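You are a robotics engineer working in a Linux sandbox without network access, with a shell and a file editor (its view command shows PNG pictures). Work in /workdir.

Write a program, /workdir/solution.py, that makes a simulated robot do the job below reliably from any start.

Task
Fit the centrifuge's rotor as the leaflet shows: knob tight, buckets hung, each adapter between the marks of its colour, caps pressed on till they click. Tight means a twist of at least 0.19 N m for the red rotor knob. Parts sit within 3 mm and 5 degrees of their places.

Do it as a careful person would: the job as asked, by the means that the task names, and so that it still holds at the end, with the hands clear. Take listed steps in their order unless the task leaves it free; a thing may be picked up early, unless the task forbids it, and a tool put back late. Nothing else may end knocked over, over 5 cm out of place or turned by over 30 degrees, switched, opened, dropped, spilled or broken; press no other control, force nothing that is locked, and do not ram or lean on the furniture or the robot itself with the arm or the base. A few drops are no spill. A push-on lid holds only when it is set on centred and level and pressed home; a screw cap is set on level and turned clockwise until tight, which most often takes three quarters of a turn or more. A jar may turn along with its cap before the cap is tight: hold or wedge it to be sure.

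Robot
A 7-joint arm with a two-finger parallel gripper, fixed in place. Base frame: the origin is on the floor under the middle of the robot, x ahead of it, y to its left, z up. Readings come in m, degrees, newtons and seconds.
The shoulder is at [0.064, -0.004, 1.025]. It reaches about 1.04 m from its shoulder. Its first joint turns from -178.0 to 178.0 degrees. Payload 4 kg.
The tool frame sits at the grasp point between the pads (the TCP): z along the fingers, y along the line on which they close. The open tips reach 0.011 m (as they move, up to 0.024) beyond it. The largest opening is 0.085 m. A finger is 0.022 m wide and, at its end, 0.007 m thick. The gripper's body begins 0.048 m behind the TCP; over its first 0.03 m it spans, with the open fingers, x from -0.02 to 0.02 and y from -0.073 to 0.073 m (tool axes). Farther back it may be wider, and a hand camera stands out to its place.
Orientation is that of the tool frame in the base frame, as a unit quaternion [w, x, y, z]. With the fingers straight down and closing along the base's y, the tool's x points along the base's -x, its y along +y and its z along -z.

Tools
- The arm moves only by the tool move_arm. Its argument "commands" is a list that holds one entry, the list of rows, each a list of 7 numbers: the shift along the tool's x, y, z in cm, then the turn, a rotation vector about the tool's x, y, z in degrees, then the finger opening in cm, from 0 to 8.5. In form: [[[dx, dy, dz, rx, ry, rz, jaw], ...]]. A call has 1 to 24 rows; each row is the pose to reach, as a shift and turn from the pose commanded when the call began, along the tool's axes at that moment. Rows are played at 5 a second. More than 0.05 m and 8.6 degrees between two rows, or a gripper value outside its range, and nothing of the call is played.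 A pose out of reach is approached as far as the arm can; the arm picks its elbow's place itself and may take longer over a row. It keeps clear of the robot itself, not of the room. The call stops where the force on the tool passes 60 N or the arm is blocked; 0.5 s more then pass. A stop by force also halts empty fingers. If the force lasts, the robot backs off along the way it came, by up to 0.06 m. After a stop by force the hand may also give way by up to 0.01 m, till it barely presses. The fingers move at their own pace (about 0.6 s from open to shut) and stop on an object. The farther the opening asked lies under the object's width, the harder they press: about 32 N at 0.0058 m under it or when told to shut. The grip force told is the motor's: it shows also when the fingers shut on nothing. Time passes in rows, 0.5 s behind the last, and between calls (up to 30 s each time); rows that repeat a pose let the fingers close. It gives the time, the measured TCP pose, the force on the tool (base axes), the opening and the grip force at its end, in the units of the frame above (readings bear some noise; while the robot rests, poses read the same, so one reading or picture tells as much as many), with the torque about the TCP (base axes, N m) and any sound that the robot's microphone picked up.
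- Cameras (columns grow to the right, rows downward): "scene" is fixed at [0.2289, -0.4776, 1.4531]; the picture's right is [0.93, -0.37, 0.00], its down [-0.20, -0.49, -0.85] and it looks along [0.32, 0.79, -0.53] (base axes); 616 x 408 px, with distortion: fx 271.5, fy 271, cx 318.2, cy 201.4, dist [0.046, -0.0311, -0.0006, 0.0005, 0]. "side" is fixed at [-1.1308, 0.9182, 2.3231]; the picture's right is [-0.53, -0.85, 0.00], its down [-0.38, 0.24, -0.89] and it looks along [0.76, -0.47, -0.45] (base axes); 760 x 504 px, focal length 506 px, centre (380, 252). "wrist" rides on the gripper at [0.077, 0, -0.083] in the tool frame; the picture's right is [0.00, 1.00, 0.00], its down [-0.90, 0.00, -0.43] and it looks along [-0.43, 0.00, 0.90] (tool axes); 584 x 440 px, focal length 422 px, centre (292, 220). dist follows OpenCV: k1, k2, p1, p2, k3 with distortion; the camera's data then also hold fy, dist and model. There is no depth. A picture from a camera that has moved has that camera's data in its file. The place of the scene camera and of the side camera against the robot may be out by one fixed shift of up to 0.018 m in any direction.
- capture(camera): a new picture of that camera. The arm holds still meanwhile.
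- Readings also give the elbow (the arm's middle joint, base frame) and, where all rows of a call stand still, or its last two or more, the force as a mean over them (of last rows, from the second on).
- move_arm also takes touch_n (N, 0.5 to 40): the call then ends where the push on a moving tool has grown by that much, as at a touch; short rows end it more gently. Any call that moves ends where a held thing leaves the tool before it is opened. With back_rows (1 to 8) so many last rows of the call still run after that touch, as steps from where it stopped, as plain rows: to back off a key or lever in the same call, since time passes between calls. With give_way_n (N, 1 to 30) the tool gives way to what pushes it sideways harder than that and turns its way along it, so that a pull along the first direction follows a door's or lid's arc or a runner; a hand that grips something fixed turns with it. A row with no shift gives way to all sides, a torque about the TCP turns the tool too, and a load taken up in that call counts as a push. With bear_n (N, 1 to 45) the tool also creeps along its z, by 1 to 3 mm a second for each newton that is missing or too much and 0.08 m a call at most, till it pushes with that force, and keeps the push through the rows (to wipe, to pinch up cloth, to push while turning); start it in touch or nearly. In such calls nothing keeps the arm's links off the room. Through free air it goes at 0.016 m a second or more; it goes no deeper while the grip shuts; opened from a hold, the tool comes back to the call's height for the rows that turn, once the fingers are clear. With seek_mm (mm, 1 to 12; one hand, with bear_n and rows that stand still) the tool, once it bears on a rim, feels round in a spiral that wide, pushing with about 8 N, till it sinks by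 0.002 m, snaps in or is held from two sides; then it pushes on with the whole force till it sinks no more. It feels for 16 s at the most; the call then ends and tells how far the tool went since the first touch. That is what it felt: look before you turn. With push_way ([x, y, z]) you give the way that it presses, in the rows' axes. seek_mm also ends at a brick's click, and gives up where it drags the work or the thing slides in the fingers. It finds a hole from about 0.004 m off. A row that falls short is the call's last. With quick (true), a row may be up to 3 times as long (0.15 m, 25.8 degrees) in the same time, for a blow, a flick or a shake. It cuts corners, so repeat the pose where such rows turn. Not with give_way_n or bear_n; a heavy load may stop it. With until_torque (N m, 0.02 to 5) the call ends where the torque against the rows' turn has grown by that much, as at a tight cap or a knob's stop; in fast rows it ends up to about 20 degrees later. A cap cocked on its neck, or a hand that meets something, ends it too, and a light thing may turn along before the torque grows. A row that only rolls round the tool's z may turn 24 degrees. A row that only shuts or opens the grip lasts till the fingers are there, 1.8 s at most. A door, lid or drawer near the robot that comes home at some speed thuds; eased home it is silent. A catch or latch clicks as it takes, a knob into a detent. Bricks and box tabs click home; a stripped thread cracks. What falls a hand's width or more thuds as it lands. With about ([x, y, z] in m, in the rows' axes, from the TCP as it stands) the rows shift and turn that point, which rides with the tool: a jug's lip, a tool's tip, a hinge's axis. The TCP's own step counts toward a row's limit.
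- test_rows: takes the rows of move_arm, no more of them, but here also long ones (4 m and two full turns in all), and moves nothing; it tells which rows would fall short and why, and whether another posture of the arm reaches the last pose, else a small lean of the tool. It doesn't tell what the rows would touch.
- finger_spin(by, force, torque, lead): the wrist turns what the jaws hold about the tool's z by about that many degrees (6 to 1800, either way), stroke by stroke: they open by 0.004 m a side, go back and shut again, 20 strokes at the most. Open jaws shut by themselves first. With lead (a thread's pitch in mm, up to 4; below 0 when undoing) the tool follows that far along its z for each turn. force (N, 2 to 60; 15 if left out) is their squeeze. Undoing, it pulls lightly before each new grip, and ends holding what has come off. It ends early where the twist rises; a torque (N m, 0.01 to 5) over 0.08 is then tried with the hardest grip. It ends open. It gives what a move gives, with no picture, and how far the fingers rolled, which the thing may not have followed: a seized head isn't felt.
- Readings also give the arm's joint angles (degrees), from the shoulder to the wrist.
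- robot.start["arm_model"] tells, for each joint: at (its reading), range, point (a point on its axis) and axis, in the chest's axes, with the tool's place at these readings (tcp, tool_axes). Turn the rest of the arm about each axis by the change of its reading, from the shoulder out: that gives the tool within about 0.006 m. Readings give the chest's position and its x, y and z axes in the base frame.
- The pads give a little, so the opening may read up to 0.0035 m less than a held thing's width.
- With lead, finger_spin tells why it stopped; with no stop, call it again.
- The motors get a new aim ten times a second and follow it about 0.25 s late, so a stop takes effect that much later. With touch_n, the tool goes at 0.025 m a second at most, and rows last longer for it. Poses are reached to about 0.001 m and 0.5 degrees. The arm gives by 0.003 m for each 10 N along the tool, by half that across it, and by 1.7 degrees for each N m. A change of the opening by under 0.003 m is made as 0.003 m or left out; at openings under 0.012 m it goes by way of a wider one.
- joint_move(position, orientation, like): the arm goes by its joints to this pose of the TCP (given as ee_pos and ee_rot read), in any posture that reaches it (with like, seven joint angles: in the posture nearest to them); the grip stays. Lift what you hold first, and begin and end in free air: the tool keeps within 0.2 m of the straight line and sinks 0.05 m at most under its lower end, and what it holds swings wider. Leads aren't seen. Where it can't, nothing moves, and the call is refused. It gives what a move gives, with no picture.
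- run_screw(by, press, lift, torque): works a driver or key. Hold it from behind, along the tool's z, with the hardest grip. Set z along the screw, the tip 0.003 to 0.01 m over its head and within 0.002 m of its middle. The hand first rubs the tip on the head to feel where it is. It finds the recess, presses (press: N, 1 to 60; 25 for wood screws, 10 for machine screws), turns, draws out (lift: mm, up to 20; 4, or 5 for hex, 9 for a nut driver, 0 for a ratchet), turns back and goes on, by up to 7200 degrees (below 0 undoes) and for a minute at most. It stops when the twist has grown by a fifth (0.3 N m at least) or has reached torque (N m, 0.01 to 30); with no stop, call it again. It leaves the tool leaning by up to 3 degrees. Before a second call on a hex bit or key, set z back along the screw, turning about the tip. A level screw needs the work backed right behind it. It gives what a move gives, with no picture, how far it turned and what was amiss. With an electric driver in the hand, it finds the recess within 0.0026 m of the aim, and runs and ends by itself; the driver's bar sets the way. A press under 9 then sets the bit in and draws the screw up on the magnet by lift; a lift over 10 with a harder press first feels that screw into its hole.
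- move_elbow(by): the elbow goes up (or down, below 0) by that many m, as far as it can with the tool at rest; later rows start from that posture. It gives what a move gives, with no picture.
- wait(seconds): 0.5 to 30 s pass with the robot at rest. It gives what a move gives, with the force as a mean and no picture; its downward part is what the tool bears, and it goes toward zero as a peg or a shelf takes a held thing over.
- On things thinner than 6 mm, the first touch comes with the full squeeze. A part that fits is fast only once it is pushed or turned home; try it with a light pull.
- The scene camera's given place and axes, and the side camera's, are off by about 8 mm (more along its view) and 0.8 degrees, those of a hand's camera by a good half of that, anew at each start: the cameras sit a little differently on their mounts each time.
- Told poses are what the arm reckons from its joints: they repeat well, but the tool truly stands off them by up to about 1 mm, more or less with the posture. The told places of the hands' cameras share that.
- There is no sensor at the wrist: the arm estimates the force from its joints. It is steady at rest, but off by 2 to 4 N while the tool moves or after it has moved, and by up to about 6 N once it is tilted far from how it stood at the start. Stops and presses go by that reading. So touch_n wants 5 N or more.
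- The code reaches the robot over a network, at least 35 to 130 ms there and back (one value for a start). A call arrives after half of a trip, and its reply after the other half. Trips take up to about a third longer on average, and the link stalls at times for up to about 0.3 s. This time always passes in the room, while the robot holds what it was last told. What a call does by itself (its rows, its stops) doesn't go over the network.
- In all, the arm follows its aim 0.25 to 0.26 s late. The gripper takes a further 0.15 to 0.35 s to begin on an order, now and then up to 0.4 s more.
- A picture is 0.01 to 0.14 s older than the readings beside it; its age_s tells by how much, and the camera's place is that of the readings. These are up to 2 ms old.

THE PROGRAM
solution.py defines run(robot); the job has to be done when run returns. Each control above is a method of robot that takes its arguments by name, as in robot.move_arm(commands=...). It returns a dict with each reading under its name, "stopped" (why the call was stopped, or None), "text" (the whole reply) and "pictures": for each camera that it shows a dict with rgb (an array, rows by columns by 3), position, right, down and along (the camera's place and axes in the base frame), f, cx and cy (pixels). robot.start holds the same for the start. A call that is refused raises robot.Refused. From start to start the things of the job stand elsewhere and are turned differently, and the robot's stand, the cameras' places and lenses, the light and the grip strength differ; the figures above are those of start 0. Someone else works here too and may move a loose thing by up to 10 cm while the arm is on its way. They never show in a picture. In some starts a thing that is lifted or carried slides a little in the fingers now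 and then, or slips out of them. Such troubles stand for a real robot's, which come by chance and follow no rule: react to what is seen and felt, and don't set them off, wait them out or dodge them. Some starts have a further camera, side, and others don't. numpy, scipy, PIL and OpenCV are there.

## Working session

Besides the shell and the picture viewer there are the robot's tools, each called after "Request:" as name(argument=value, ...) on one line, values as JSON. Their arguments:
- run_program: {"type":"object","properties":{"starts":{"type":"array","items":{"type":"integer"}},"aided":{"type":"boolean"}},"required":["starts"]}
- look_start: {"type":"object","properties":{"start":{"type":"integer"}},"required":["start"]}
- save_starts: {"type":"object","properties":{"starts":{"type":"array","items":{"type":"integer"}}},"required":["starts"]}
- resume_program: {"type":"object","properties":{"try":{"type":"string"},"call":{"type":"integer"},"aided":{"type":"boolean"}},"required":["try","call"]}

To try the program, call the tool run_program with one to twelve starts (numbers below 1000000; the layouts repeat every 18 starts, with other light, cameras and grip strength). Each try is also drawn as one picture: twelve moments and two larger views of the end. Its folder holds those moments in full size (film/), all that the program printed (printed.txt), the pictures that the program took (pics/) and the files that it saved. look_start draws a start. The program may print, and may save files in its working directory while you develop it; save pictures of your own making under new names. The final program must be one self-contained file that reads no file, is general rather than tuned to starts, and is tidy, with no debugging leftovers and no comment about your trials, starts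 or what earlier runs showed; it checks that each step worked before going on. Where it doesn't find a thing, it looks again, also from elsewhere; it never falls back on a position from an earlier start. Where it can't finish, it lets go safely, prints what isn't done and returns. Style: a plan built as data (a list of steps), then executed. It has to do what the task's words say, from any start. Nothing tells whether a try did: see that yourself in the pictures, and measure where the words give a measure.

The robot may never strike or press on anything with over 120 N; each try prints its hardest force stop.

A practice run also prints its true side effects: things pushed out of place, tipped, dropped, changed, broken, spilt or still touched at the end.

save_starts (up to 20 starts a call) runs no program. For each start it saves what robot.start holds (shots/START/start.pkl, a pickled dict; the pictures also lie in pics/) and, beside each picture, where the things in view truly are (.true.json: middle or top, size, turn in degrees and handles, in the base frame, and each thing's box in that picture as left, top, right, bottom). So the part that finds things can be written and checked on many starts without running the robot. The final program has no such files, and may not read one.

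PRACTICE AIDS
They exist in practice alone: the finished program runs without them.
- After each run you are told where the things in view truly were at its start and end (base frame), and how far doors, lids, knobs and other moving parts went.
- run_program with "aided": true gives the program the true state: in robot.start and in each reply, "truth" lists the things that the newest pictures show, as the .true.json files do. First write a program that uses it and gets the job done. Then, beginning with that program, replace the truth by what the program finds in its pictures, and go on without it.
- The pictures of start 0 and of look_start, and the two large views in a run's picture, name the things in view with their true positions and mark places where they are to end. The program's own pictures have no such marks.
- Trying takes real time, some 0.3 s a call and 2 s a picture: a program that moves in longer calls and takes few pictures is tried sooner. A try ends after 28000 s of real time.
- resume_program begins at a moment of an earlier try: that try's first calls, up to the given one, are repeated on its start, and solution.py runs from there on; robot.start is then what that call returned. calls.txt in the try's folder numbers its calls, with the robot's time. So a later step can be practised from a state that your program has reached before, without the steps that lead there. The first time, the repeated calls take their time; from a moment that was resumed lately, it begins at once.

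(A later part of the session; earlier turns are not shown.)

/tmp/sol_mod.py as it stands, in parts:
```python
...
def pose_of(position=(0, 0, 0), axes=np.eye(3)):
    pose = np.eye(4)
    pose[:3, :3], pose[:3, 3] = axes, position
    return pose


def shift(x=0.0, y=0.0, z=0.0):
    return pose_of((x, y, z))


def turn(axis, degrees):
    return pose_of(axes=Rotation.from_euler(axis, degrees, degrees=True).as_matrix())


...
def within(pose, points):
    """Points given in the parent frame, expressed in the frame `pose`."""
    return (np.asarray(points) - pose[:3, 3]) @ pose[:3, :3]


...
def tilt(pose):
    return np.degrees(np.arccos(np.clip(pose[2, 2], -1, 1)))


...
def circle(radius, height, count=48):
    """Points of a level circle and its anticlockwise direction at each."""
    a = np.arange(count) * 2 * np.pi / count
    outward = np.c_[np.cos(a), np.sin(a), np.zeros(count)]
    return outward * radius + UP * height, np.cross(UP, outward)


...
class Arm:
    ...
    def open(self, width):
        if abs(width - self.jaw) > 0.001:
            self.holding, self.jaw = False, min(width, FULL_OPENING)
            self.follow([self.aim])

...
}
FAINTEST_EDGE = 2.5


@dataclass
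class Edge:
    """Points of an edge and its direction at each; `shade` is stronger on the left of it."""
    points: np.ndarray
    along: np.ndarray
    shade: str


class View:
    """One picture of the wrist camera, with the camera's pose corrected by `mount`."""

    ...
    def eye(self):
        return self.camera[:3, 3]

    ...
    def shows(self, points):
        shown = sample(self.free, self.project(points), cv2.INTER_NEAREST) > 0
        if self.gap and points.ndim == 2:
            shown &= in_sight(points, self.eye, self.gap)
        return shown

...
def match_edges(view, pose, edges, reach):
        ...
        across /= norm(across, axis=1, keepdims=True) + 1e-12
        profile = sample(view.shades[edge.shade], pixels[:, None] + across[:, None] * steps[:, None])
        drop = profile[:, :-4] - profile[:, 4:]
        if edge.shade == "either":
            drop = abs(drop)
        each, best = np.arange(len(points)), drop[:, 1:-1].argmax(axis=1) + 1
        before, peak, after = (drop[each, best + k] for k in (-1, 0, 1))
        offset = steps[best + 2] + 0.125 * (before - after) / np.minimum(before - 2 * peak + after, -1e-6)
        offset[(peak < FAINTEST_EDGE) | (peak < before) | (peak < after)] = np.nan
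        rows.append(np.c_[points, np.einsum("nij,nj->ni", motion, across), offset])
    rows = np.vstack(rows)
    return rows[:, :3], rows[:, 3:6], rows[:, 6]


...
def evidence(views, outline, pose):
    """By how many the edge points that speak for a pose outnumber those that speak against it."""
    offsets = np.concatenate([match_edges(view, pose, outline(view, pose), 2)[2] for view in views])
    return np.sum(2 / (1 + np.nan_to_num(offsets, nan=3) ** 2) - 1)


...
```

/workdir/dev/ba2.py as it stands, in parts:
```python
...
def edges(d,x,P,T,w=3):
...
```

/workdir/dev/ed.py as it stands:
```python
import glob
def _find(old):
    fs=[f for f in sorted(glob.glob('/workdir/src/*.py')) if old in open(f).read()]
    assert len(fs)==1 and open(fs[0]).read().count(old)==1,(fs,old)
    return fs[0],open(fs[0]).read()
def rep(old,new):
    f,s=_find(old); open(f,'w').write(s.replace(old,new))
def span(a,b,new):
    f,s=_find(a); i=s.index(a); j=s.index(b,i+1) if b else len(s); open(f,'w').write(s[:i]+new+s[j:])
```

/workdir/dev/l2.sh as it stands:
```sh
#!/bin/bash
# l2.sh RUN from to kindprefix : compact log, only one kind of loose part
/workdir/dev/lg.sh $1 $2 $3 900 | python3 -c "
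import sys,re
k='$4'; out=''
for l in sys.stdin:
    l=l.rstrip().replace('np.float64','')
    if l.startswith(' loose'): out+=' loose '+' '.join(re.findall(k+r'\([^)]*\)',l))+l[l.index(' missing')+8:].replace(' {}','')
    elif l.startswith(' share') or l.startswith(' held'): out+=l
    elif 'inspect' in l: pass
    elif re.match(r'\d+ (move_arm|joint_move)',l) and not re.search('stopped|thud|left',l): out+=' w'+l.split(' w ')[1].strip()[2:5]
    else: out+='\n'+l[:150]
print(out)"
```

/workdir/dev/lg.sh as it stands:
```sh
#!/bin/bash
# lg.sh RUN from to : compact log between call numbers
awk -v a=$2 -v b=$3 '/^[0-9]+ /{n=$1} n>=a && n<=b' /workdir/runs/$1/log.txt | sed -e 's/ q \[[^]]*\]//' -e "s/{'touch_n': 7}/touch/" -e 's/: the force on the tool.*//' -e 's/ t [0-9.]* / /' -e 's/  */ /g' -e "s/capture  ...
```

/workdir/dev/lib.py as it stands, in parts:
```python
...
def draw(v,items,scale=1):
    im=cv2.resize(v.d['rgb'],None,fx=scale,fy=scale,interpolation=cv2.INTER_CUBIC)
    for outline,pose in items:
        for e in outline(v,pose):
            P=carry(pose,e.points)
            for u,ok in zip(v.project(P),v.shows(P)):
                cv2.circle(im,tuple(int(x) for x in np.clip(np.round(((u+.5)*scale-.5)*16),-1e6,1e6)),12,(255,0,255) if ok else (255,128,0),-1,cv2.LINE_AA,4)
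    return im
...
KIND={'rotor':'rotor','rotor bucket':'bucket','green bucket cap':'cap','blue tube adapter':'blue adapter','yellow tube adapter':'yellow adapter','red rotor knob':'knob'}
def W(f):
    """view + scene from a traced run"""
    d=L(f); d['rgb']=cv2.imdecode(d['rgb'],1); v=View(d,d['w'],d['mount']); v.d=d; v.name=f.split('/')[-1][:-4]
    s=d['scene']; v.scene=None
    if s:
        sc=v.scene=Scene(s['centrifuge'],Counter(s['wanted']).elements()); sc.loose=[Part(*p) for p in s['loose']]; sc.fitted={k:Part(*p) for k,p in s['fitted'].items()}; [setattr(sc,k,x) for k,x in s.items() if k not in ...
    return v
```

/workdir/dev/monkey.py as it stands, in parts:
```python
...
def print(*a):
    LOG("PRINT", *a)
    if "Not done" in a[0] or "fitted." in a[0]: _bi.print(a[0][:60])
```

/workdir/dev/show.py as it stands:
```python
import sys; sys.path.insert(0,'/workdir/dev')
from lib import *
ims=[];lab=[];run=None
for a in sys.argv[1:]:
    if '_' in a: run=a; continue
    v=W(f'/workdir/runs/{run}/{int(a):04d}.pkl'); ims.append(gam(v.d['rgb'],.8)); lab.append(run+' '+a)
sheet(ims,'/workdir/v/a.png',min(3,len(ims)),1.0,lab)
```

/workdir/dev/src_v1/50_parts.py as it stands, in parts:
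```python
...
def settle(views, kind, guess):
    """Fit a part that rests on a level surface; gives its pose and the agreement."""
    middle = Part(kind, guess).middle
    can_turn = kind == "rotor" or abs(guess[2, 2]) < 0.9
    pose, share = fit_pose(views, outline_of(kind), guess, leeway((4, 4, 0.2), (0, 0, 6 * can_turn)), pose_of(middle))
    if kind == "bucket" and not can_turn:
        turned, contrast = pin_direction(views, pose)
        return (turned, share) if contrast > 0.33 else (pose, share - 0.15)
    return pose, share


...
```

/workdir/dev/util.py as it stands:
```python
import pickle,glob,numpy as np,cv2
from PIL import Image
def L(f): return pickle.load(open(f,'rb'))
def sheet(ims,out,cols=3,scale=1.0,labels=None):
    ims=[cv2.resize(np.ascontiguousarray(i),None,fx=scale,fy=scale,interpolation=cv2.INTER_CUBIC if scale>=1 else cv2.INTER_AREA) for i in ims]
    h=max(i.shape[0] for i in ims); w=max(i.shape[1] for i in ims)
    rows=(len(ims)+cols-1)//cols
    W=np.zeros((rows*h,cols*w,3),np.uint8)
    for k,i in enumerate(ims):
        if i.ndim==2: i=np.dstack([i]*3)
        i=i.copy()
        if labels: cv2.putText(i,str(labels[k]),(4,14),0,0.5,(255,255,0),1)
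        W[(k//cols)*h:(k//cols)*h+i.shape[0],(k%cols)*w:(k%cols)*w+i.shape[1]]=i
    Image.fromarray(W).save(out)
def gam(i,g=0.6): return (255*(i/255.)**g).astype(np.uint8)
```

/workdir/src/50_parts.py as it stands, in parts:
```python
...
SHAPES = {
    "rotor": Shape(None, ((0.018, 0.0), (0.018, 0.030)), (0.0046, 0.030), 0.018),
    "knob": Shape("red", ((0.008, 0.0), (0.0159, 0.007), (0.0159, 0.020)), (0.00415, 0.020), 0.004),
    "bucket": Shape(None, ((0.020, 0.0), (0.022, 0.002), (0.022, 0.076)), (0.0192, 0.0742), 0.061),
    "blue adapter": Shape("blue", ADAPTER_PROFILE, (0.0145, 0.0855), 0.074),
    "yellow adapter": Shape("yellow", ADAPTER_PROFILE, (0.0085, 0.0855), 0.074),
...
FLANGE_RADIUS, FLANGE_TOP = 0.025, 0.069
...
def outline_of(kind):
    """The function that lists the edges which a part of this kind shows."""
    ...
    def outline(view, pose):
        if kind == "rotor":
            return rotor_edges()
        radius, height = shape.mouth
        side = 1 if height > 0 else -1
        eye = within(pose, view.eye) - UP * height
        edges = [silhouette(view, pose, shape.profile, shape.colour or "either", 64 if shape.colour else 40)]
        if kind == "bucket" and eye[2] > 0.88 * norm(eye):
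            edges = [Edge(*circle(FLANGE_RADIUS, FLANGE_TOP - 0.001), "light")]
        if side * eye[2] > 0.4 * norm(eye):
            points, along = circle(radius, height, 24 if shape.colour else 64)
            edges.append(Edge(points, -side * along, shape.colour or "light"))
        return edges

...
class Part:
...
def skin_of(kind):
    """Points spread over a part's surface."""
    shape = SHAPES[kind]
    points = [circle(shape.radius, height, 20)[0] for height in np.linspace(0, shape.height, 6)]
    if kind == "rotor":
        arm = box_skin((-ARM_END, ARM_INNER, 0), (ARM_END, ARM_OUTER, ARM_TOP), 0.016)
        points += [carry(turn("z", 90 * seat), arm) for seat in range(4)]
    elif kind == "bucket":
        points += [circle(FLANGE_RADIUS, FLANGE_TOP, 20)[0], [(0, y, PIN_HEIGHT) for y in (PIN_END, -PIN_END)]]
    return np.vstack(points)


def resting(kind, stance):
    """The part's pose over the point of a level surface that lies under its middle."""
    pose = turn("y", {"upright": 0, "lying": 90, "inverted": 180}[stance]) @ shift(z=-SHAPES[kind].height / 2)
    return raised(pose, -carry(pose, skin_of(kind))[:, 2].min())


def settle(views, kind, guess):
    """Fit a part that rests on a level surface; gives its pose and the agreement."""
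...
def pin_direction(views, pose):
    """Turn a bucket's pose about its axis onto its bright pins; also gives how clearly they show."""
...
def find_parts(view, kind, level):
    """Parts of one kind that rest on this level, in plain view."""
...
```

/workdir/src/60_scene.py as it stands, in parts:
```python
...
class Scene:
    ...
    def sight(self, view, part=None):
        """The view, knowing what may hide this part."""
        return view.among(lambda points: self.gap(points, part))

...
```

```bash
cd /workdir && dev/l2.sh 021_start32 150 367 buc | cut -c1-260
```

```text
150 cap share 0.75 held bucket in cf [ -20.7 -291.3 171. -0.8 0.5 -104. ] in hand [-2. 0.2 44.6] [ 0.7 -0.8] w049
152 move_arm [0.6964, -0.005, 0.9396] F [2.0, 1.3, 3.1] M -0.44 w 0.085 thud
153 wait {'seconds': 1.0} [0.6963, -0.005, 0.9395] F [2.0, 1.2, 3.0] M -0.45 w 0.085
PRINT hang bucket 1: DROP w085 w085
156 cap loose buc(-119,-271) buc(-136,-192) buc(-20,-200) buc(153,-187 t89) w085
158 cap w085
160 cap
 examine bucket [((-0.06), -145), ((0.2), -30), ((0.42), 18), ((0.48), 24)] w085
162 cap w085
164 cap
 examine cap [((0.97), 111), ((0.72), 59), ((0.21), -58), ((0.21), -56)]
STEP hang bucket 1
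 grasp bucket [-119. -272. 38.] merit 12.0 lean 0 twist 4 open 0.066 away [0. 0. 0.17]
 grasp bucket [-137. -192. 38.] merit 11.9 lean 0 twist 24 open 0.066 away [-0. 0. 0.17]
 grasp bucket [ -21. -200. 38.] merit 11.9 lean 0 twist 26 open 0.066 away [0. 0. 0.17] w085 w066
167 cap loose buc(-118,-271) buc(-136,-191) buc(-20,-200) buc(154,-186 t90) w066
169 cap loose buc(-21,-200) buc(-118,-271) buc(-136,-191) buc(154,-186 t90) w066
171 cap loose buc(-21,-199) buc(-118,-271) buc(-136,-191) buc(154,-186 t90) w049 w049 w049 w049
176 cap share 0.76 held bucket in cf [ -22.4 -198.7 171.6 -0.3 0.5 -83.7] in hand [-1.4 0. 44.4] [ 0.3 -0.5] w049
178 cap share 0.83 held bucket in cf [ 61.1 -0.3 172. -0.6 -0.8 -180. ] in hand [-0.8 -0. 44.1] [-0.1 -0.2] w049
180 cap share 0.8 held bucket in cf [ 61.8 0. 112.4 -0.1 0.3 180. ] in hand [-0.9 -0.1 44.1] [-0.1 -0.1]
181 move_arm touch [0.5493, 0.2593, 0.8718] F [-0.5, 1.8, 1.8] M -0.11 w 0.0495 stopped in row 14
182 cap share 0.79 held bucket in cf [ 63.4 0.9 48.7 -1. -0.7 180. ] in hand [-1.9 0.1 44.7] [ 0.6 -0.6] w058 w058 w058 w058 w084
188 cap w084
190 cap
STEP hang bucket 2
 grasp bucket [-119. -272. 38.] merit 12.0 lean 0 twist 5 open 0.066 away [ 0. -0. 0.17]
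 grasp bucket [-136. -192. 38.] merit 11.9 lean 0 twist 24 open 0.066 away [0. 0. 0.17] w084 w065
193 cap loose buc(-118,-271) buc(-136,-192) buc(154,-186 t90) w065
195 cap loose buc(-119,-271) buc(-137,-190) buc(154,-186 t90) w065
197 cap loose buc(-119,-271) buc(-137,-190) buc(154,-186 t90) w049 w049 w049 w049
202 cap share 0.79 held bucket in cf [ -0.3 -271.5 171. -0.3 0.1 -74. ] in hand [-0.4 -0.1 43.8] [-0.2 -0.3] w049
204 move_arm [0.696, 0.0234, 0.9908] F [-1.3, -0.4, -0.5] M 0.03 w 0.0846 thud
205 wait {'seconds': 1.0} [0.696, 0.0234, 0.9907] F [-1.4, -0.3, -0.5] M 0.01 w 0.0846
PRINT hang bucket 2: DROP w084 w084
208 cap loose buc(-136,-192) buc(154,-187 t90) buc(67,-386 t89) {'cap': 1} w084
210 cap w084 w084
213 cap
 examine bucket [((0.13), -124), ((0.26), -24), ((0.51), 21), ((0.29), -14)] w084 w084
216 cap loose buc(-136,-192) buc(154,-187 t90) buc(67,-386 t89) {'cap': 1} w084
218 cap loose buc(154,-186 t89) buc(67,-385 t89) buc(-136,-192) {'cap': 1} w084
220 cap loose buc(154,-186 t89) buc(67,-385 t89) buc(-136,-192) {'cap': 1} w084
222 cap loose buc(67,-386 t89) buc(-136,-192) buc(154,-186 t89) {'cap': 1} w084
224 cap loose buc(67,-386 t89) buc(-136,-192) buc(154,-186 t89) {'cap': 1} w084
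226 cap loose buc(67,-386 t89) buc(-136,-192) buc(154,-186 t89) {'cap': 1}
STEP hang bucket 2
 grasp bucket [-136. -192. 38.] merit 11.9 lean 0 twist 23 open 0.066 away [-0. 0. 0.17] w084 w065
229 cap loose buc(-136,-192) buc(67,-386 t89) buc(154,-186 t89) {'cap': 1} w065
231 cap loose buc(-136,-192) buc(67,-386 t89) buc(154,-186 t89) {'cap': 1} w065
233 cap loose buc(-136,-191) buc(67,-386 t89) buc(154,-186 t89) {'cap': 1} w049 w049 w049 w049
238 cap share 0.81 held bucket in cf [ -0. -191.9 171.1 -0.4 -0.7 -101.8] in hand [-0.7 -0. 44.2] [-0.5 -0.2] w049
240 cap share 0.83 held bucket in cf [ -0.5 62.4 172.2 0. 0.1 -90.3] in hand [-0.6 -0. 44.2] [-0.6 -0.2] w049
242 cap share 0.78 held bucket in cf [ -0.2 62.4 112.2 0. 0.2 -90.3] in hand [-0.7 -0. 44.3] [-0.5 -0.2]
243 move_arm touch [0.4632, 0.2615, 0.8714] F [-1.6, -0.8, 1.7] M -0.02 w 0.0491 stopped in row 14
244 cap share 0.84 held bucket in cf [ -0.4 62.7 48.6 -0.2 0.5 -90.3] in hand [-1.1 0.1 44.4] [-0.3 -0.5] w058 w058 w058 w085
249 cap w085
251 cap
STEP hang bucket 3
 grasp bucket [ 67. -386. 25.] None
 grasp bucket [ 67. -386. 25.] merit 9.2 lean 20 twist 45 open 0.066 away [ 0. -0. 0.17] w085 w066
254 cap loose buc(67,-387 t89) buc(154,-186 t89) {'cap': 1} w066
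256 cap loose buc(67,-386 t89) buc(154,-186 t89) {'cap': 1} w066
258 cap loose buc(67,-386 t89) buc(154,-186 t89) {'cap': 1} w049 w049 w049 w049
263 cap share 0.69 held bucket in cf [ 70.9 -350.2 183.7 65.3 56.8 -71.3] in hand [-35.5 -0.2 2.8] [55.3 0.3] w049
265 move_arm [0.8455, -0.0357, 0.9303] F [0.8, -0.5, 0.0] M -0.03 w 0.0846 thud
266 wait {'seconds': 1.0} [0.8454, -0.0357, 0.9301] F [0.8, -0.5, 0.0] M -0.04 w 0.0846
PRINT hang bucket 3: DROP w084 w084
269 cap loose buc(154,-186 t89) buc(151,-332 t90) {'cap': 1} w084
271 cap w084
273 cap
 examine bucket [((0.15), -121), ((0.32), -20), ((0.61), 31), ((0.5), 23)] w084
275 cap w084
277 cap
 examine cap [((0.92), 85), ((0.66), 42), ((0.17), -67), ((0.17), -65)] w084 w084
280 cap loose buc(154,-186 t89) buc(151,-331 t90) {'cap': 1} w084
282 cap loose buc(156,-184 t89) buc(151,-332 t90) {'cap': 1} w084
284 cap loose buc(156,-184 t89) buc(151,-332 t90) {'cap': 1} w084
286 cap loose buc(156,-184 t89) buc(151,-332 t90) {'cap': 1} w084
288 cap loose buc(156,-184 t89) buc(151,-332 t90) {'cap': 1} w084
290 cap loose buc(156,-184 t89) buc(151,-332 t90) {'cap': 1}
STEP hang bucket 3
 grasp bucket [ 156. -185. 25.] merit 6.6 lean 30 twist 93 open 0.066 away [0. 0. 0.17] w084 w084 w084 w065
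295 cap loose buc(151,-332 t90) {'bucket': 1, 'cap': 1}
PRINT hang bucket 3: things have moved around the bucket w065 w084
298 cap loose buc(151,-332 t90) buc(154,-187 t90) {'cap': 1} w084
300 cap w084
302 cap
 examine bucket [((-0.06), -136), ((0.21), -32), ((0.48), 21), ((0.49), 21)] w084 w084
305 cap loose buc(-216,387 t89) buc(151,-332 t90) buc(154,-186 t90) {'cap': 1} w084
307 cap w084
309 cap
 examine bucket [((-0.08), -139), ((0.1), -54), ((-0.01), -81), ((0.01), -39)] w084 w084
312 cap loose buc(151,-332 t90) buc(154,-187 t90) {'cap': 1} w084
314 cap loose buc(151,-332 t90) buc(154,-187 t90) {'cap': 1} w084
316 cap loose buc(151,-332 t90) buc(154,-187 t90) {'cap': 1} w084
318 cap loose buc(151,-332 t90) buc(154,-187 t90) {'cap': 1} w084
320 cap loose buc(151,-332 t90) buc(154,-187 t90) {'cap': 1}
STEP hang bucket 3
 grasp bucket [ 151. -332. 25.] merit 5.6 lean 30 twist 117 open 0.066 away [ 0. -0. 0.17] w084 w084 w084 w065
325 cap loose buc(151,-332 t90) {'bucket': 1, 'cap': 1} w065
327 cap loose  {'bucket': 2, 'cap': 1}
PRINT hang bucket 3: things have moved around the bucket w065 w065 w065 w084
332 cap loose  {'bucket': 2, 'cap': 1} w084
334 cap loose buc(-216,388 t89) {'bucket': 1, 'cap': 1} w084
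336 cap w084
338 cap
 examine bucket [((-0.07), -137), ((-0.08), -52), ((0.05), -38), ((0.0), -79)] w084 w084
341 cap loose buc(146,-198 t89) buc(151,-332 t89) {'cap': 1} w084
343 cap w084
345 cap
 examine bucket [((0.13), -116), ((0.14), -18), ((0.69), 49), ((0.57), 37)] w084
347 cap w084
349 cap
 examine bucket [((0.16), -121), ((0.11), -26), ((0.6), 28), ((0.6), 34)] w084 w084 w084
353 cap loose buc(146,-198 t90) buc(150,-332 t89) {'cap': 1} w084
355 cap loose buc(146,-198 t90) buc(150,-332 t89) {'cap': 1} w084
357 cap loose buc(146,-198 t90) buc(150,-332 t89) {'cap': 1} w084
359 cap loose buc(146,-198 t90) buc(150,-332 t89) {'cap': 1}
STEP hang bucket 3
 grasp bucket [ 146. -198. 25.] merit 6.7 lean 30 twist 90 open 0.066 away [0. 0. 0.17] w084 w084 w065
363 cap loose buc(146,-197 t89) buc(150,-332 t89) {'cap': 1} w065
365 cap loose buc(147,-197 t90) buc(150,-332 t89) {'cap': 1} w065
367 cap
Traceback (most recent call last):
 File "solution.py", line 1751, in run
 try: _run(spy)
 ~~~~^^^^^
 File "solution.py", line 1694, in run
 while left and carry_out(job, left[0]):
 ~~~~~~~~~^^^^^^^^^^^^^^
 File "solution.py", line 1683, in carry_out
 if step.action(job, *step.arguments):
 ~~~~~~~~~~~^^^^^^^^^^^^^^^^^^^^^^
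 File "solution.py", line 1560, in fit
 self.free_up(parts)
 ~~~~~~~~~~~~^^^^^^^
 File "solution.py", line 1507, in free_up
 self.take(grasp)
 ~~~~~~~~~^^^^^^^
 File "solution.py", line 1759, in _take2
 _take(self, grasp)
 ~~~~~^^^^^^^^^^^^^
 File "solution.py", line 1409, in take
 self.come_down(grasp)
 ~~~~~~~~~~~~~~^^^^^^^
 File "solution.py", line 1402, in come_down
 watch()
 ~~~~~^^
 File "solution.py", line 1390, in watch
 self.scene.notice(self.look())
 ~~~~~~~~~~~~~~~~~^^^^^^^^^^^^^
 File "solution.py", line 1742, in g
 r = f(self, *a, **k); after(self, r, *a); return r
 File "solution.py", line 967, in notice
 for part, share in sorted(find_parts(sight, kind, self.bench), key=lambda find: -find[1]):
 ~~~~~~^^^^^^^^^^^^^^^^^^^^^^^^^^^^^^^^^^^^^^^^^^^^^^^^^^^^^^^^^^^^^^^^
 File "solution.py", line 904, in find_parts
 for guesses in groups:
 ^^^^^^
 File "solution.py", line 881, in bucket_guesses
 light, valid, places = plan_view(view, white, view.on_level(view.centre, level + top), reach, 0.001)
 ~~~~~~~~~^^^^^^^^^^^^^^^^^^^^^^^^^^^^^^^^^^^^^^^^^^^^^^^^^^^^^^^^^^^^^^^^^^^^
 File "solution.py", line 519, in plan_view
 return sample(image, pixels), np.float32(sample(view.free, pixels, cv2.INTER_NEAREST)), places
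 ~~~~~~^^^^^^^^^^^^^^^
 File "solution.py", line 407, in sample
 grid = np.float32(pixels).reshape(-1, pixels.shape[-2], 2)
ValueError: cannot reshape array of size 0 into shape (0,2)
```

```bash
cd /workdir && export OMP_NUM_THREADS=1 && python dev/show.py 021_start32 158 160 210 213 256 258 295 327 347
```

```text
(no output)
```

View /workdir/v/a.png

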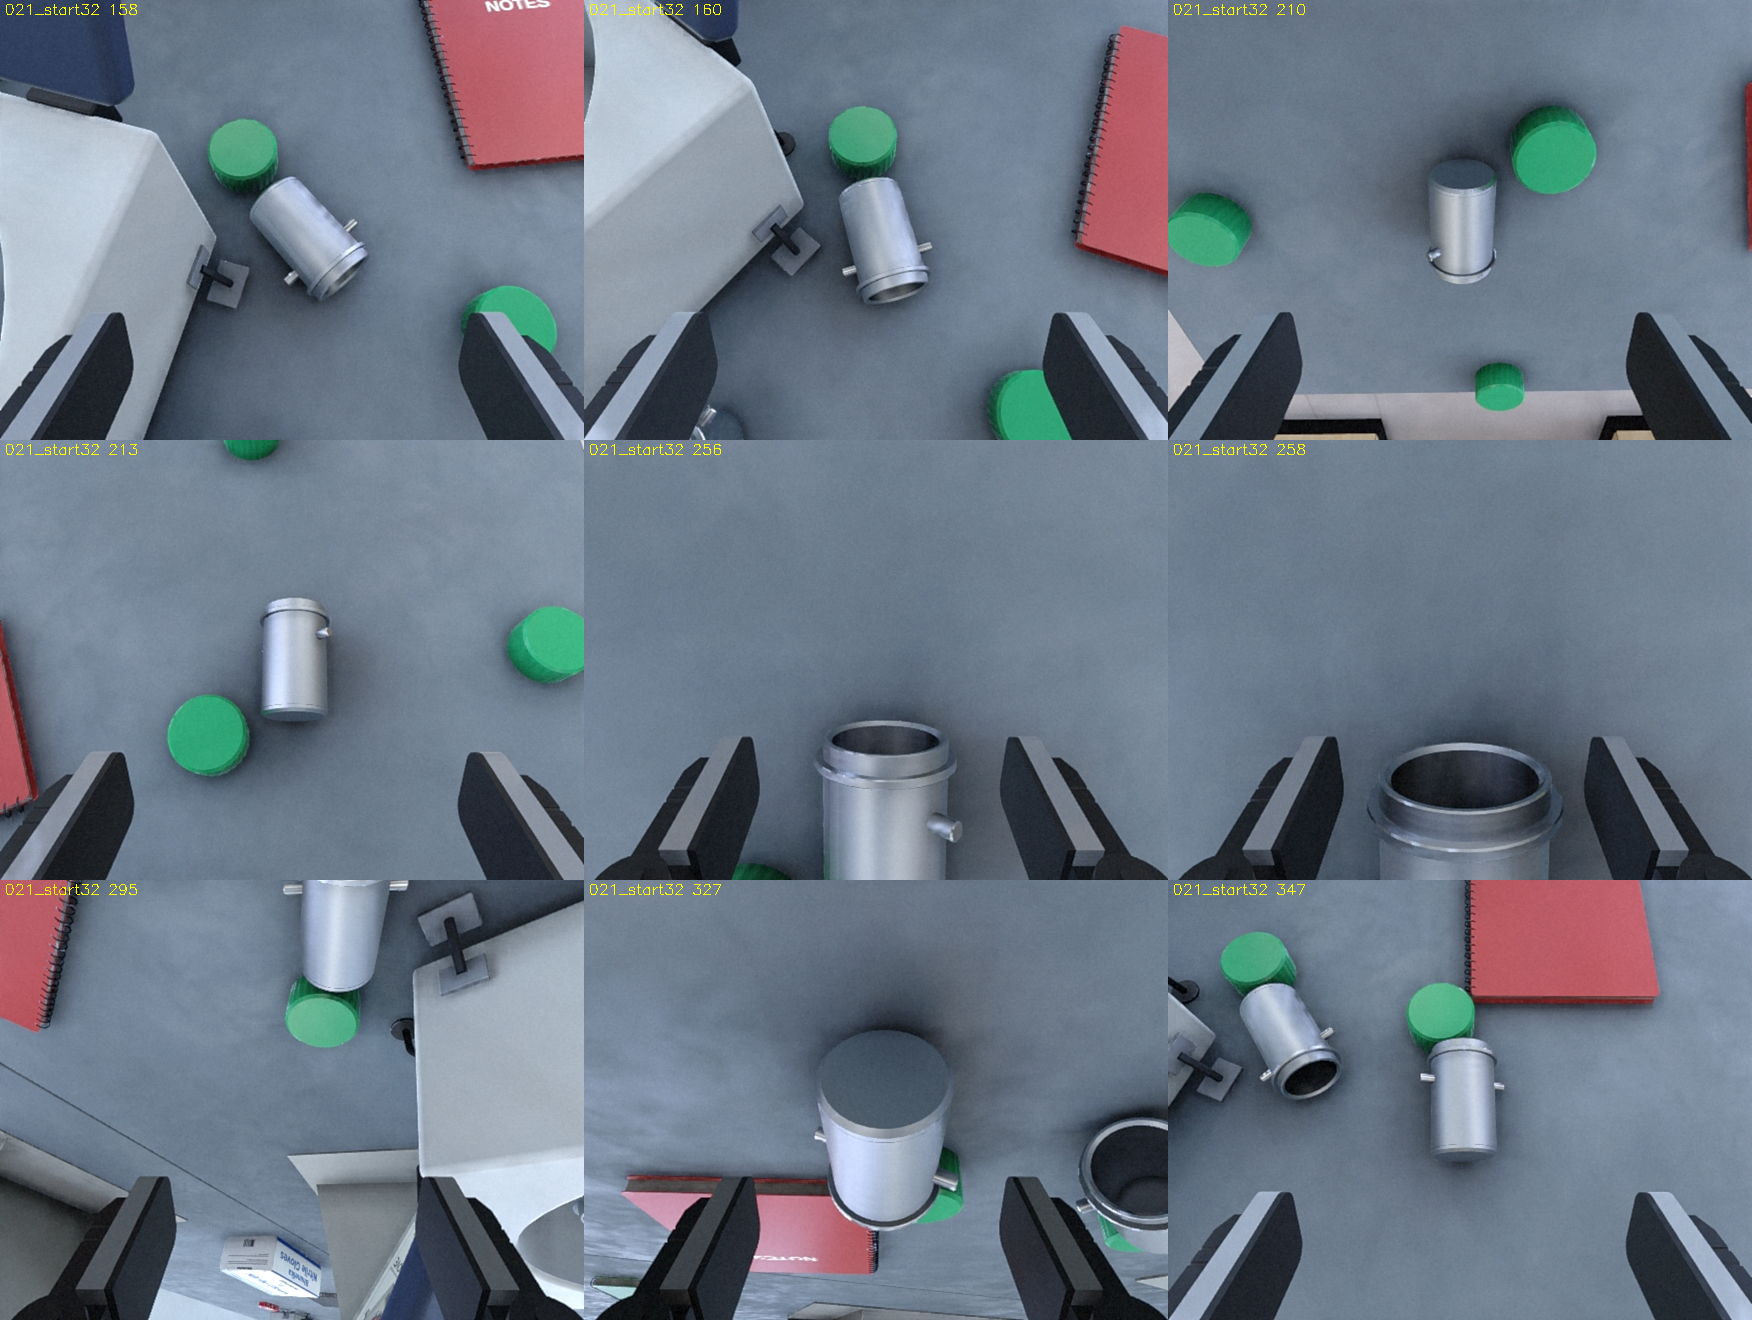

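```bash
cd /workdir && export OMP_NUM_THREADS=1 && cat > /tmp/t.py <<'E'
import sys; sys.path.insert(0,'/workdir/dev')
from lib import *
v=W('/workdir/runs/021_start32/0347.pkl')
for t in v.d['truth']:
    if 'bucket' in t['name'] and 'cap' not in t['name']: print(t)
import re
n=0
for f in sorted(glob.glob('/workdir/runs/0[12][0-9]_*/[0-9]*.pkl')):
    if not re.search('/0(19|20|21)_',f): continue
    d=L(f)
    ly=[t for t in d['truth'] or [] if t['name'].startswith('rotor bucket') and abs(t.get('middle',[0,0,0])[2]-0.764)<0.003]
    if ly: print(f.split('runs/')[1][:-4],len(ly),end='; ')
E
python /tmp/t.py
```

```text
{'name': 'rotor bucket', 'centre': [0.462, 0.262, 0.828], 'size': [0.05, 0.062, 0.076], 'yaw': -44.0, 'tilt': 1, 'foot_top_z': [0.789, 0.866]}
{'name': 'rotor bucket', 'centre': [0.846, 0.085, 0.764], 'size': [0.05, 0.062, 0.076], 'yaw': -29.0, 'tilt': 87, 'foot_top_z': [0.727, 0.8]}
{'name': 'rotor bucket', 'centre': [0.549, 0.261, 0.828], 'size': [0.05, 0.062, 0.076], 'yaw': -136.0, 'tilt': 0, 'foot_top_z': [0.789, 0.866]}
{'name': 'rotor bucket', 'centre': [0.749, 0.179, 0.764], 'size': [0.05, 0.062, 0.076], 'yaw': 176.0, 'tilt': 87, 'foot_top_z': [0.732, 0.796]}
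```

```bash
cd /workdir && export OMP_NUM_THREADS=1 && cat > /tmp/t.py <<'E'
import sys; sys.path.insert(0,'/workdir/dev')
from lib import *
import re
from collections import defaultdict
out=defaultdict(list)
for f in sorted(glob.glob('/workdir/runs/0[012][0-9]_*/[0-9]*.pkl')):
    d=L(f)
    if not isinstance(d,dict) or 'scene' not in d: continue
    for t in d.get('truth') or []:
        if t['name'] in KIND and t.get('tilt',0)>60 and t['centre'][2]<0.79: out[f.split('/')[-2],KIND[t['name']],tuple(np.round(t['centre'],2)),t['tilt']].append(int(f[-8:-4]))
for k,v in out.items(): print(k[0],k[1],np.array(k[2]),k[3],v if len(v)<14 else (v[:12],len(v),v[-1]))
E
python /tmp/t.py
```

```text
013_start14 knob [0.44 0.56 0.75] 180 [55, 57, 59, 61, 63, 65, 67, 69, 71, 73, 75, 77]
013_start5 bucket [-0.01 -0.38  0.02] 87 ([123, 125, 127, 129, 131, 133, 135, 137, 140, 142, 144, 148], 58, 249)
019_start20 cap [0.69 0.13 0.75] 180 [415, 418, 420, 422]
019_start20 cap [0.65 0.12 0.75] 180 [430, 433, 435, 437]
019_start20 cap [0.62 0.09 0.75] 180 [445, 448, 450, 452]
019_start20 cap [0.62 0.06 0.75] 180 [460, 463, 465, 467]
019_start20 cap [0.62 0.02 0.75] 180 [475, 478, 480, 482, 505, 508, 510, 512]
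019_start20 cap [ 0.62 -0.02  0.75] 180 [490, 493, 495, 497, 550, 553, 555, 557]
019_start23 bucket [ 0.68 -0.02  0.76] 87 ([138, 140, 142, 144, 146, 148, 150, 152, 155, 157, 159, 164], 136, 440)
019_start27 cap [0.76 0.19 0.75] 180 [432, 434, 436, 439, 441, 443]
019_start27 cap [0.76 0.17 0.75] 180 [451, 453, 455, 458, 460, 462]
019_start27 cap [0.74 0.13 0.75] 180 [470, 473, 475, 477]
019_start27 cap [0.67 0.08 0.75] 180 [500, 503, 505, 507]
019_start27 cap [0.64 0.07 0.75] 180 [515, 518, 520, 522]
019_start27 cap [0.62 0.04 0.75] 180 [560, 563, 565, 567, 590, 593, 595, 597]
019_start27 cap [ 0.62 -0.    0.75] 180 [575, 578, 580, 582]
020_start23 bucket [0.66 0.1  0.78] 64 ([2, 4, 6, 8, 10, 12, 14, 17, 20, 23, 25, 29], 54, 141)
020_start23 bucket [0.58 0.2  0.76] 87 ([2, 4, 6, 8, 10, 12, 14, 17, 20, 23, 25, 29], 17, 40)
020_start23 bucket [0.6  0.18 0.76] 87 ([48, 50, 52, 54, 56, 59, 61, 63, 67, 70, 72, 74], 28, 113)
020_start23 bucket [0.58 0.1  0.78] 90 [122]
020_start23 bucket [0.58 0.1  0.76] 87 [124, 129, 131, 133]
020_start23 bucket [0.67 0.1  0.78] 64 [143, 145, 151, 153, 155, 160, 162, 164, 167, 172, 174]
021_start31 knob [0.2  0.47 0.75] 180 [103]
021_start31 knob [0.25 0.46 0.75] 180 [111, 114, 116, 118]
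021_start31 knob [0.25 0.44 0.75] 180 [141, 144, 146, 148, 171, 174, 176, 178]
021_start31 knob [0.29 0.46 0.75] 180 [163, 186, 189, 191, 193]
021_start31 knob [0.24 0.44 0.75] 180 [201, 204, 206, 208, 231, 234, 236, 238]
021_start32 bucket [0.75 0.18 0.76] 87 ([156, 158, 160, 162, 164, 167, 169, 171, 176, 178, 180, 182], 81, 367)
021_start32 bucket [ 0.82 -0.01  0.76] 87 ([208, 210, 213, 216, 218, 220, 222, 224, 226, 229, 231, 233], 21, 258)
021_start32 bucket [0.85 0.08 0.76] 87 ([269, 271, 273, 275, 277, 280, 282, 284, 286, 288, 290, 295], 41, 367)
021_start33 knob [0.18 0.7  0.76] 90 [69, 72, 75, 78, 80, 82]
021_start33 knob [0.21 0.47 0.76] 89 [91, 93]
021_start33 knob [0.2  0.47 0.76] 90 [98, 100, 102]
021_start34 knob [0.37 0.47 0.75] 180 [94, 96, 99, 102, 104, 106]
021_start34 knob [0.41 0.44 0.75] 180 [114, 117, 119, 204, 207, 209, 211]
021_start34 knob [0.38 0.4  0.75] 180 [129, 132, 134, 136, 166, 219, 222, 224, 226]
021_start34 knob [0.4  0.44 0.75] 180 [144, 147, 149, 151, 174, 177, 179, 181]
021_start34 knob [0.38 0.39 0.75] 180 [249, 252, 254, 256]
```

```bash
cd /workdir && export OMP_NUM_THREADS=1 && cp -r src dev/src_v2 && python - <<'E'
import sys; sys.path.insert(0,'dev')
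from ed import *
rep('''FAINTEST_EDGE = 2.5

''','''
''')
rep('''    shade: str


class View''','''    shade: str
    faintest: float = 2.5       # the least step in the shade that counts as this edge


class View''')
rep("peak < FAINTEST_EDGE","peak < edge.faintest")
rep('''        if side * eye[2] > 0.4 * norm(eye):''','''        elif kind == "bucket" and abs(pose[2, 2]) < 0.5:
            points, along = circle(FLANGE_RADIUS, FLANGE_TOP - 0.0025 * (eye[2] < 0), 96)
            facing = points[:, :2] @ eye[:2] > 0.4 * FLANGE_RADIUS * norm(eye[:2])
            edges.append(Edge(points[facing], along[facing], "either", 9))
        if side * eye[2] > 0.4 * norm(eye):''')
rep('''    pose = turn("y", {"upright": 0, "lying": 90, "inverted": 180}[stance]) @ shift(z=-SHAPES[kind].height / 2)
''','''    lean = {"upright": 0, "lying": 87.5 if kind == "bucket" else 90, "inverted": 180}[stance]
    pose = turn("y", lean) @ shift(z=-SHAPES[kind].height / 2)
''')
rep('''    if kind == "bucket":
        turned, contrast = (pose, 0) if can_turn else pin_direction(views, pose)
''','''    if kind == "bucket" and not can_turn:
        turned, contrast = pin_direction(views, pose)
''')
E
cat > dev/lb.py <<'E'
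import sys; sys.path.insert(0,'/workdir/dev')
from lib import *
# lying buckets: (run, centre, captures for pose)
cases=[('021_start32',(0.749,0.179),(158,160)),('021_start32',(0.82,-0.01),(210,213)),('021_start32',(0.846,0.085),(347,349)),('019_start23',(0.68,-0.02),(138,140,142,144)),('020_start23',(0.58,0.2),(2,4,6,8))]
ims=[];lab=[]
for run,c,caps in cases:
    vs=[W(f'/workdir/runs/{run}/{n:04d}.pkl') for n in caps]
    tr=lambda v:[t for t in v.d['truth'] if t['name']=='rotor bucket' and t['tilt']==87 and norm(np.array(t['centre'][:2])-c)<0.012]
    t=tr(vs[0])[0]; b=vs[0].scene.bench
    fits=[settle(vs,'bucket',pose_of((*t['centre'][:2],b))@turn('z',y)@resting('bucket','lying')) for y in range(0,360,10)]
    best=max(fits,key=lambda f:evidence(vs,outline_of('bucket'),f[0]))[0]
    m=Part('bucket',best).middle; flip=pose_of(m)@turn('z',180)@pose_of(-m)@best
    ims.append(draw(vs[0],[(outline_of('bucket'),best)])); lab.append(run)
    out=[]
    for f in sorted(glob.glob(f'/workdir/runs/{run}/[0-9]*.pkl'))[:200]:
        d=L(f)
        if not [t for t in d['truth'] if t['name']=='rotor bucket' and t['tilt']==87 and norm(np.array(t['centre'][:2])-c)<0.012]: continue
        v=W(f); v.scene.loose=[p for p in v.scene.loose if norm(p.middle-m)>0.03]; s=v.scene.sight(v)
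        sh=s.shows(Part('bucket',best).skin).mean()
        if sh<0.5 or v.d['holding']: continue
        r=[settle([s],'bucket',g) for g in (best,flip)]
        out.append('%d:%.1f %.2f/%.2f %d/%d'%(int(v.name),sh,r[0][1],r[1][1],*[evidence([s],outline_of('bucket'),x[0]) for x in r]))
    print(run,c,' | '.join(out[:22]+out[22:][-16:]))
sheet(ims,'/workdir/v/a.png',3,1,lab)
E
python dev/lb.py
```

```text
021_start32 (0.749, 0.179) 156:1.0 0.67/0.45 28/-2 | 158:1.0 0.96/0.46 59/-5 | 160:1.0 0.99/0.54 59/2 | 162:1.0 0.81/0.50 59/0 | 164:0.5 0.81/0.35 24/4 | 167:0.7 0.87/0.36 24/-6 | 188:0.5 0.90/0.33 34/5 | 208:1.0 0.80/0.41 42/-3 | 218:1.0 0.80/0.35 45/-14 | 249:0.5 0.74/0.30 20/3 | 269:1.0 0.85/0.40 48/-3 | 271:1.0 0.90/0.51 72/6 | 273:0.9 0.94/0.34 37/-14 | 275:0.8 0.78/0.44 33/-4 | 277:1.0 0.76/0.37 37/-13 | 282:1.0 0.71/0.44 36/-6 | 295:0.6 0.30/0.57 13/5 | 298:1.0 0.76/0.41 41/-1 | 300:1.0 0.93/0.47 57/0 | 302:1.0 0.99/0.43 55/-4 | 312:1.0 0.85/0.43 47/-5 | 325:1.0 0.71/0.60 47/11 | 327:0.6 0.66/0.26 15/-8 | 332:1.0 0.81/0.41 46/-6 | 341:1.0 0.87/0.43 45/-8 | 343:1.0 0.87/0.43 49/-3 | 345:1.0 0.88/0.41 48/-7 | 347:1.0 0.92/0.54 77/7 | 349:0.8 0.93/0.37 34/-11 | 363:0.8 0.85/0.54 55/6 | 365:1.0 0.62/0.39 31/-47 | 367:0.9 0.58/0.56 -21/7
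021_start32 (0.82, -0.01) 208:0.9 0.89/0.39 49/-11 | 210:1.0 0.87/0.21 41/-56 | 213:1.0 0.83/0.39 46/-11 | 218:1.0 0.77/0.43 37/-8 | 222:0.9 0.90/0.31 43/-15 | 254:1.0 0.88/0.47 47/-6 | 256:0.7 0.80/0.33 22/2 | 258:0.5 0.73/0.24 14/2
021_start32 (0.846, 0.085) 269:1.0 0.75/0.41 37/-10 | 271:1.0 0.83/0.41 43/-9 | 273:1.0 0.80/0.29 41/-27 | 275:1.0 0.66/0.29 26/-24 | 277:1.0 0.88/0.37 39/-15 | 282:1.0 0.48/0.43 0/-6 | 298:1.0 0.76/0.39 35/-13 | 300:0.8 0.86/0.37 35/-4 | 312:1.0 0.83/0.47 39/-2 | 325:0.8 0.85/0.29 37/-2 | 327:1.0 0.87/0.32 -5/-56 | 332:1.0 0.72/0.36 34/-13 | 341:1.0 0.69/0.44 24/-7 | 343:0.8 0.85/0.43 35/-2 | 345:0.6 0.90/0.43 30/-3 | 347:1.0 0.80/0.41 39/-7 | 349:1.0 0.87/0.39 46/-11
019_start23 (0.68, -0.02) 138:1.0 0.72/0.41 27/-7 | 142:0.9 0.71/0.40 29/-8 | 146:1.0 0.80/0.42 45/-7 | 150:1.0 0.62/0.38 20/-10 | 193:1.0 0.80/0.45 34/-6 | 195:0.9 0.84/0.35 44/-12 | 198:1.0 0.86/0.43 49/-3 | 203:0.8 0.79/0.34 32/-18 | 207:1.0 0.82/0.51 46/7 | 211:1.0 0.55/0.42 17/-7 | 270:1.0 0.75/0.39 31/-9 | 274:0.8 0.71/0.33 24/-18 | 278:1.0 0.80/0.41 44/-12 | 280:1.0 0.63/0.42 15/-6 | 282:1.0 0.77/0.40 41/-10 | 286:0.8 0.68/0.39 24/-11 | 290:1.0 0.82/0.42 49/-9 | 294:1.0 0.66/0.39 24/-10 | 302:1.0 0.76/0.41 38/-9 | 306:0.8 0.72/0.36 19/-12 | 310:1.0 0.74/0.41 36/-8 | 312:1.0 0.61/0.41 21/-11 | 378:1.0 0.73/0.40 34/-14 | 382:0.8 0.65/0.42 19/-8 | 386:1.0 0.87/0.41 47/-4 | 390:1.0 0.61/0.45 18/-4 | 398:1.0 0.72/0.41 28/-7 | 402:0.8 0.72/0.42 25/-10 | 406:1.0 0.83/0.34 45/-16 | 408:1.0 0.64/0.38 23/-13 | 410:1.0 0.79/0.43 42/-7 | 414:0.8 0.68/0.42 24/-11 | 418:1.0 0.80/0.37 40/-14 | 422:1.0 0.50/0.42 10/-5 | 430:1.0 0.80/0.37 44/-14 | 434:0.8 0.70/0.34 22/-15 | 438:1.0 0.82/0.39 44/-10 | 440:1.0 0.67/0.36 30/-14
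020_start23 (0.58, 0.2) 10:1.0 0.17/0.27 -34/-26 | 12:1.0 0.11/0.29 -45/-24 | 14:1.0 0.16/0.33 -74/-18 | 17:0.7 0.20/0.15 -31/-10 | 20:1.0 0.12/0.28 -84/-26 | 23:1.0 0.15/0.35 -77/-18 | 25:1.0 0.04/0.11 -99/-48 | 29:1.0 0.24/0.24 -28/-23 | 31:1.0 0.20/0.21 -37/-30 | 33:1.0 0.16/0.31 -70/-19 | 36:0.9 0.16/0.19 -35/-31 | 38:1.0 0.09/0.24 -46/-30 | 40:0.9 0.04/0.08 -49/-35
```

View /workdir/v/a.png

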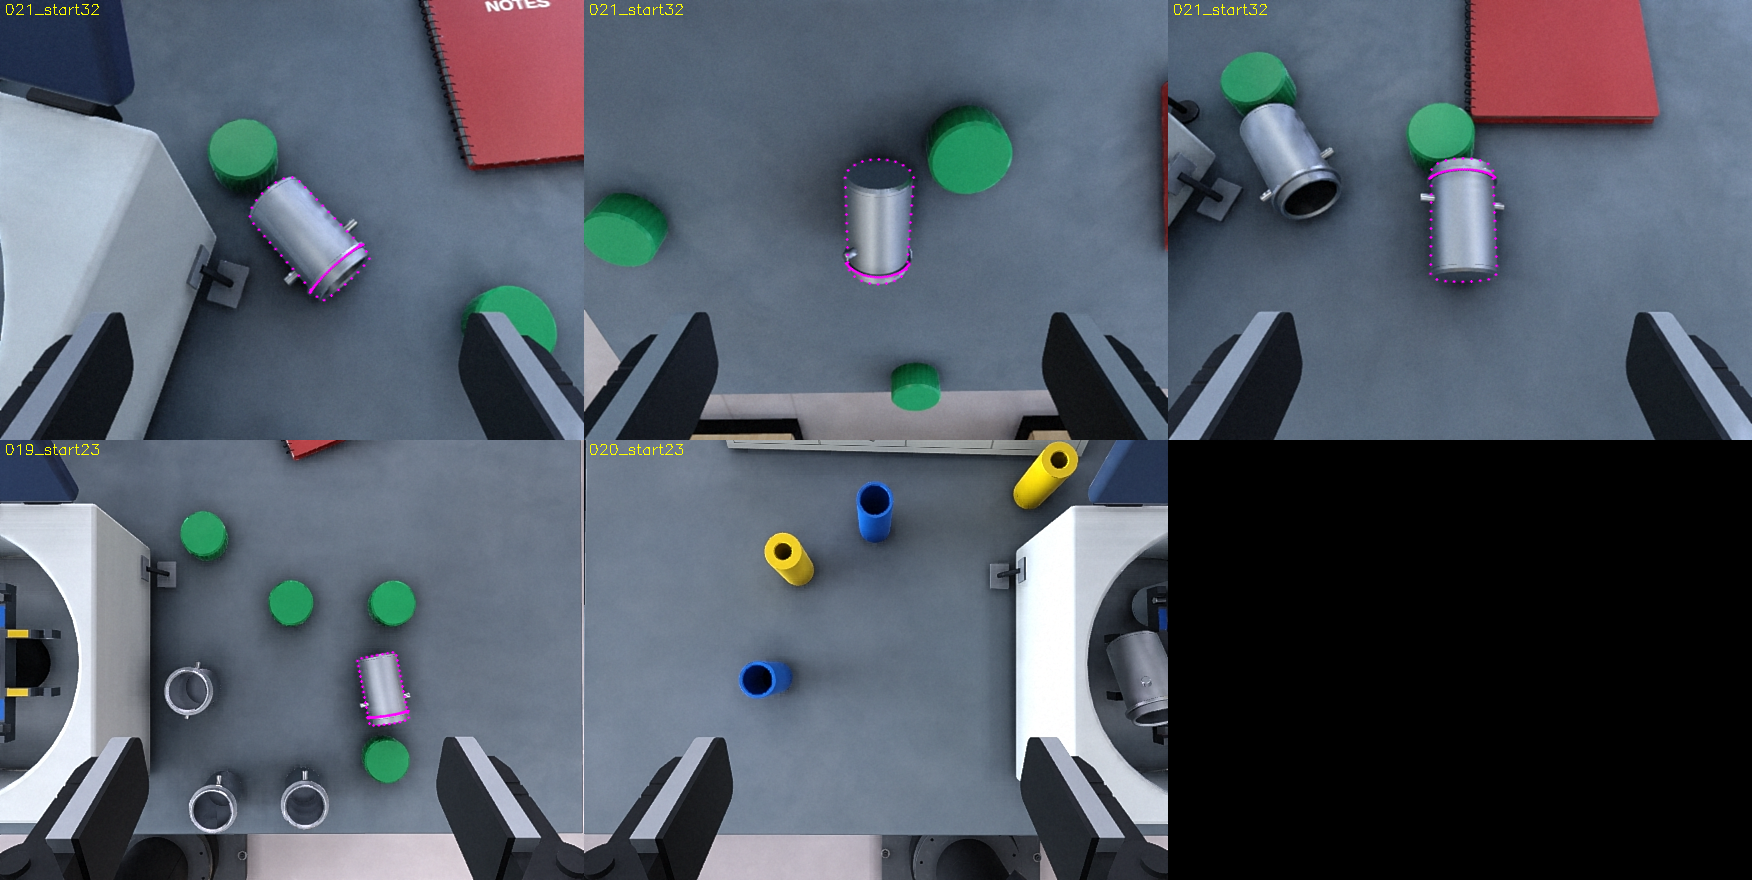

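```bash
cd /workdir && export OMP_NUM_THREADS=1 && cat > dev/fp.py <<'E'
import sys; sys.path.insert(0,'/workdir/dev')
from lib import *
import re
from multiprocessing import Pool
def one(run):
    log=open(run+'/log.txt').read(); ns=[int(m) for m in re.findall(r"^(\d+) capture .*look_around', 'look_from",log,re.M)]
    ns=ns[:4]+ns[4:][-8:]; out=[]
    for n in ns:
        v=W(f'{run}/{n:04d}.pkl'); sc=v.scene; sc.loose=[p for p in sc.loose if p.kind!='bucket']; s=sc.sight(v)
        tr=[t for t in v.d['truth'] if t['name']=='rotor bucket']
        for p,sh in find_parts(s,'bucket',sc.bench):
            if s.shows(p.skin).mean()<=0.7: continue
            ok=any(norm(p.middle-t['centre'])<0.01 and abs(t['tilt']-tilt(p.pose))<10 for t in tr)
            out.append((ok,tilt(p.pose)>20,sh,run[-7:],n,within(sc.centrifuge,p.middle)[:2].round(2)))
    return out
R=sum(Pool(2).map(one,sorted(glob.glob('/workdir/runs/019*')+glob.glob('/workdir/runs/021*'))),[])
for ok in (1,0):
    for ly in (0,1):
        r=sorted([x for x in R if x[0]==ok and x[1]==ly],key=lambda x:x[2]*(1 if ok else -1))
        print('true' if ok else 'false','lying' if ly else 'standing',len(r),[(round(float(x[2]),2),x[3],x[4],str(x[5])) for x in r[:8]])
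E
time python dev/fp.py
```

```text
true standing 67 [(0.81, 'start32', 26, '[-0.02 -0.29]'), (0.84, 'start23', 26, '[-0.04 -0.29]'), (0.85, 'start22', 28, '[-0.03 -0.3 ]'), (0.87, 'start25', 26, '[-0.01 -0.3 ]'), (0.87, 'start27', 26, '[-0.01 -0.29]'), (0.88, 'start22', 158, '[-0.06 -0.38]'), (0.88, 'start24', 24, '[-0.05 -0.28]'), (0.88, 'start34', 24, '[-0.   -0.31]')]
true lying 8 [(0.64, 'start23', 440, '[-0.03 -0.4 ]'), (0.68, 'start32', 332, '[ 0.16 -0.33]'), (0.69, 'start32', 341, '[ 0.15 -0.33]'), (0.71, 'start23', 434, '[-0.04 -0.4 ]'), (0.8, 'start23', 430, '[-0.03 -0.4 ]'), (0.82, 'start23', 438, '[-0.03 -0.4 ]'), (0.83, 'start32', 332, '[ 0.15 -0.2 ]'), (0.87, 'start32', 341, '[ 0.15 -0.2 ]')]
false standing 106 [(0.25, 'start32', 22, '[0.1 0.2]'), (0.25, 'start30', 22, '[-0.1   0.21]'), (0.24, 'start32', 24, '[-0.07  0.18]'), (0.23, 'start33', 24, '[-0.09  0.22]'), (0.22, 'start24', 24, '[-0.12 -0.24]'), (0.21, 'start31', 24, '[-0.07  0.19]'), (0.21, 'start28', 24, '[-0.06  0.18]'), (0.19, 'start31', 22, '[-0.05  0.19]')]
false lying 237 [(0.72, 'start23', 22, '[-0.09  0.24]'), (0.69, 'start23', 22, '[-0.22  0.32]'), (0.69, 'start24', 20, '[-0.22  0.35]'), (0.68, 'start23', 426, '[-0.22  0.32]'), (0.64, 'start20', 20, '[-0.22  0.33]'), (0.63, 'start31', 141, '[-0.22  0.34]'), (0.63, 'start25', 40, '[-0.22  0.33]'), (0.62, 'start25', 425, '[-0.22 -0.27]')]
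real	1m23.253s
user	2m35.516s
sys	0m1.378s
```

```bash
cd /workdir && export OMP_NUM_THREADS=1 && cat > /tmp/t.py <<'E'
import sys; sys.path.insert(0,'/workdir/dev')
from lib import *
ims=[];lab=[]
for run,n in (('019_start23',22),('019_start24',20),('019_start25',425)):
    v=W(f'/workdir/runs/{run}/{n:04d}.pkl'); sc=v.scene; sc.loose=[p for p in sc.loose if p.kind!='bucket']; s=sc.sight(v)
    ims.append(draw(v,[(outline_of('bucket'),p.pose) for p,sh in find_parts(s,'bucket',sc.bench) if sh>0.5])); lab.append(run)
sheet(ims,'/workdir/v/a.png',3,1,lab)
E
python /tmp/t.py
```

```text
(no output)
```

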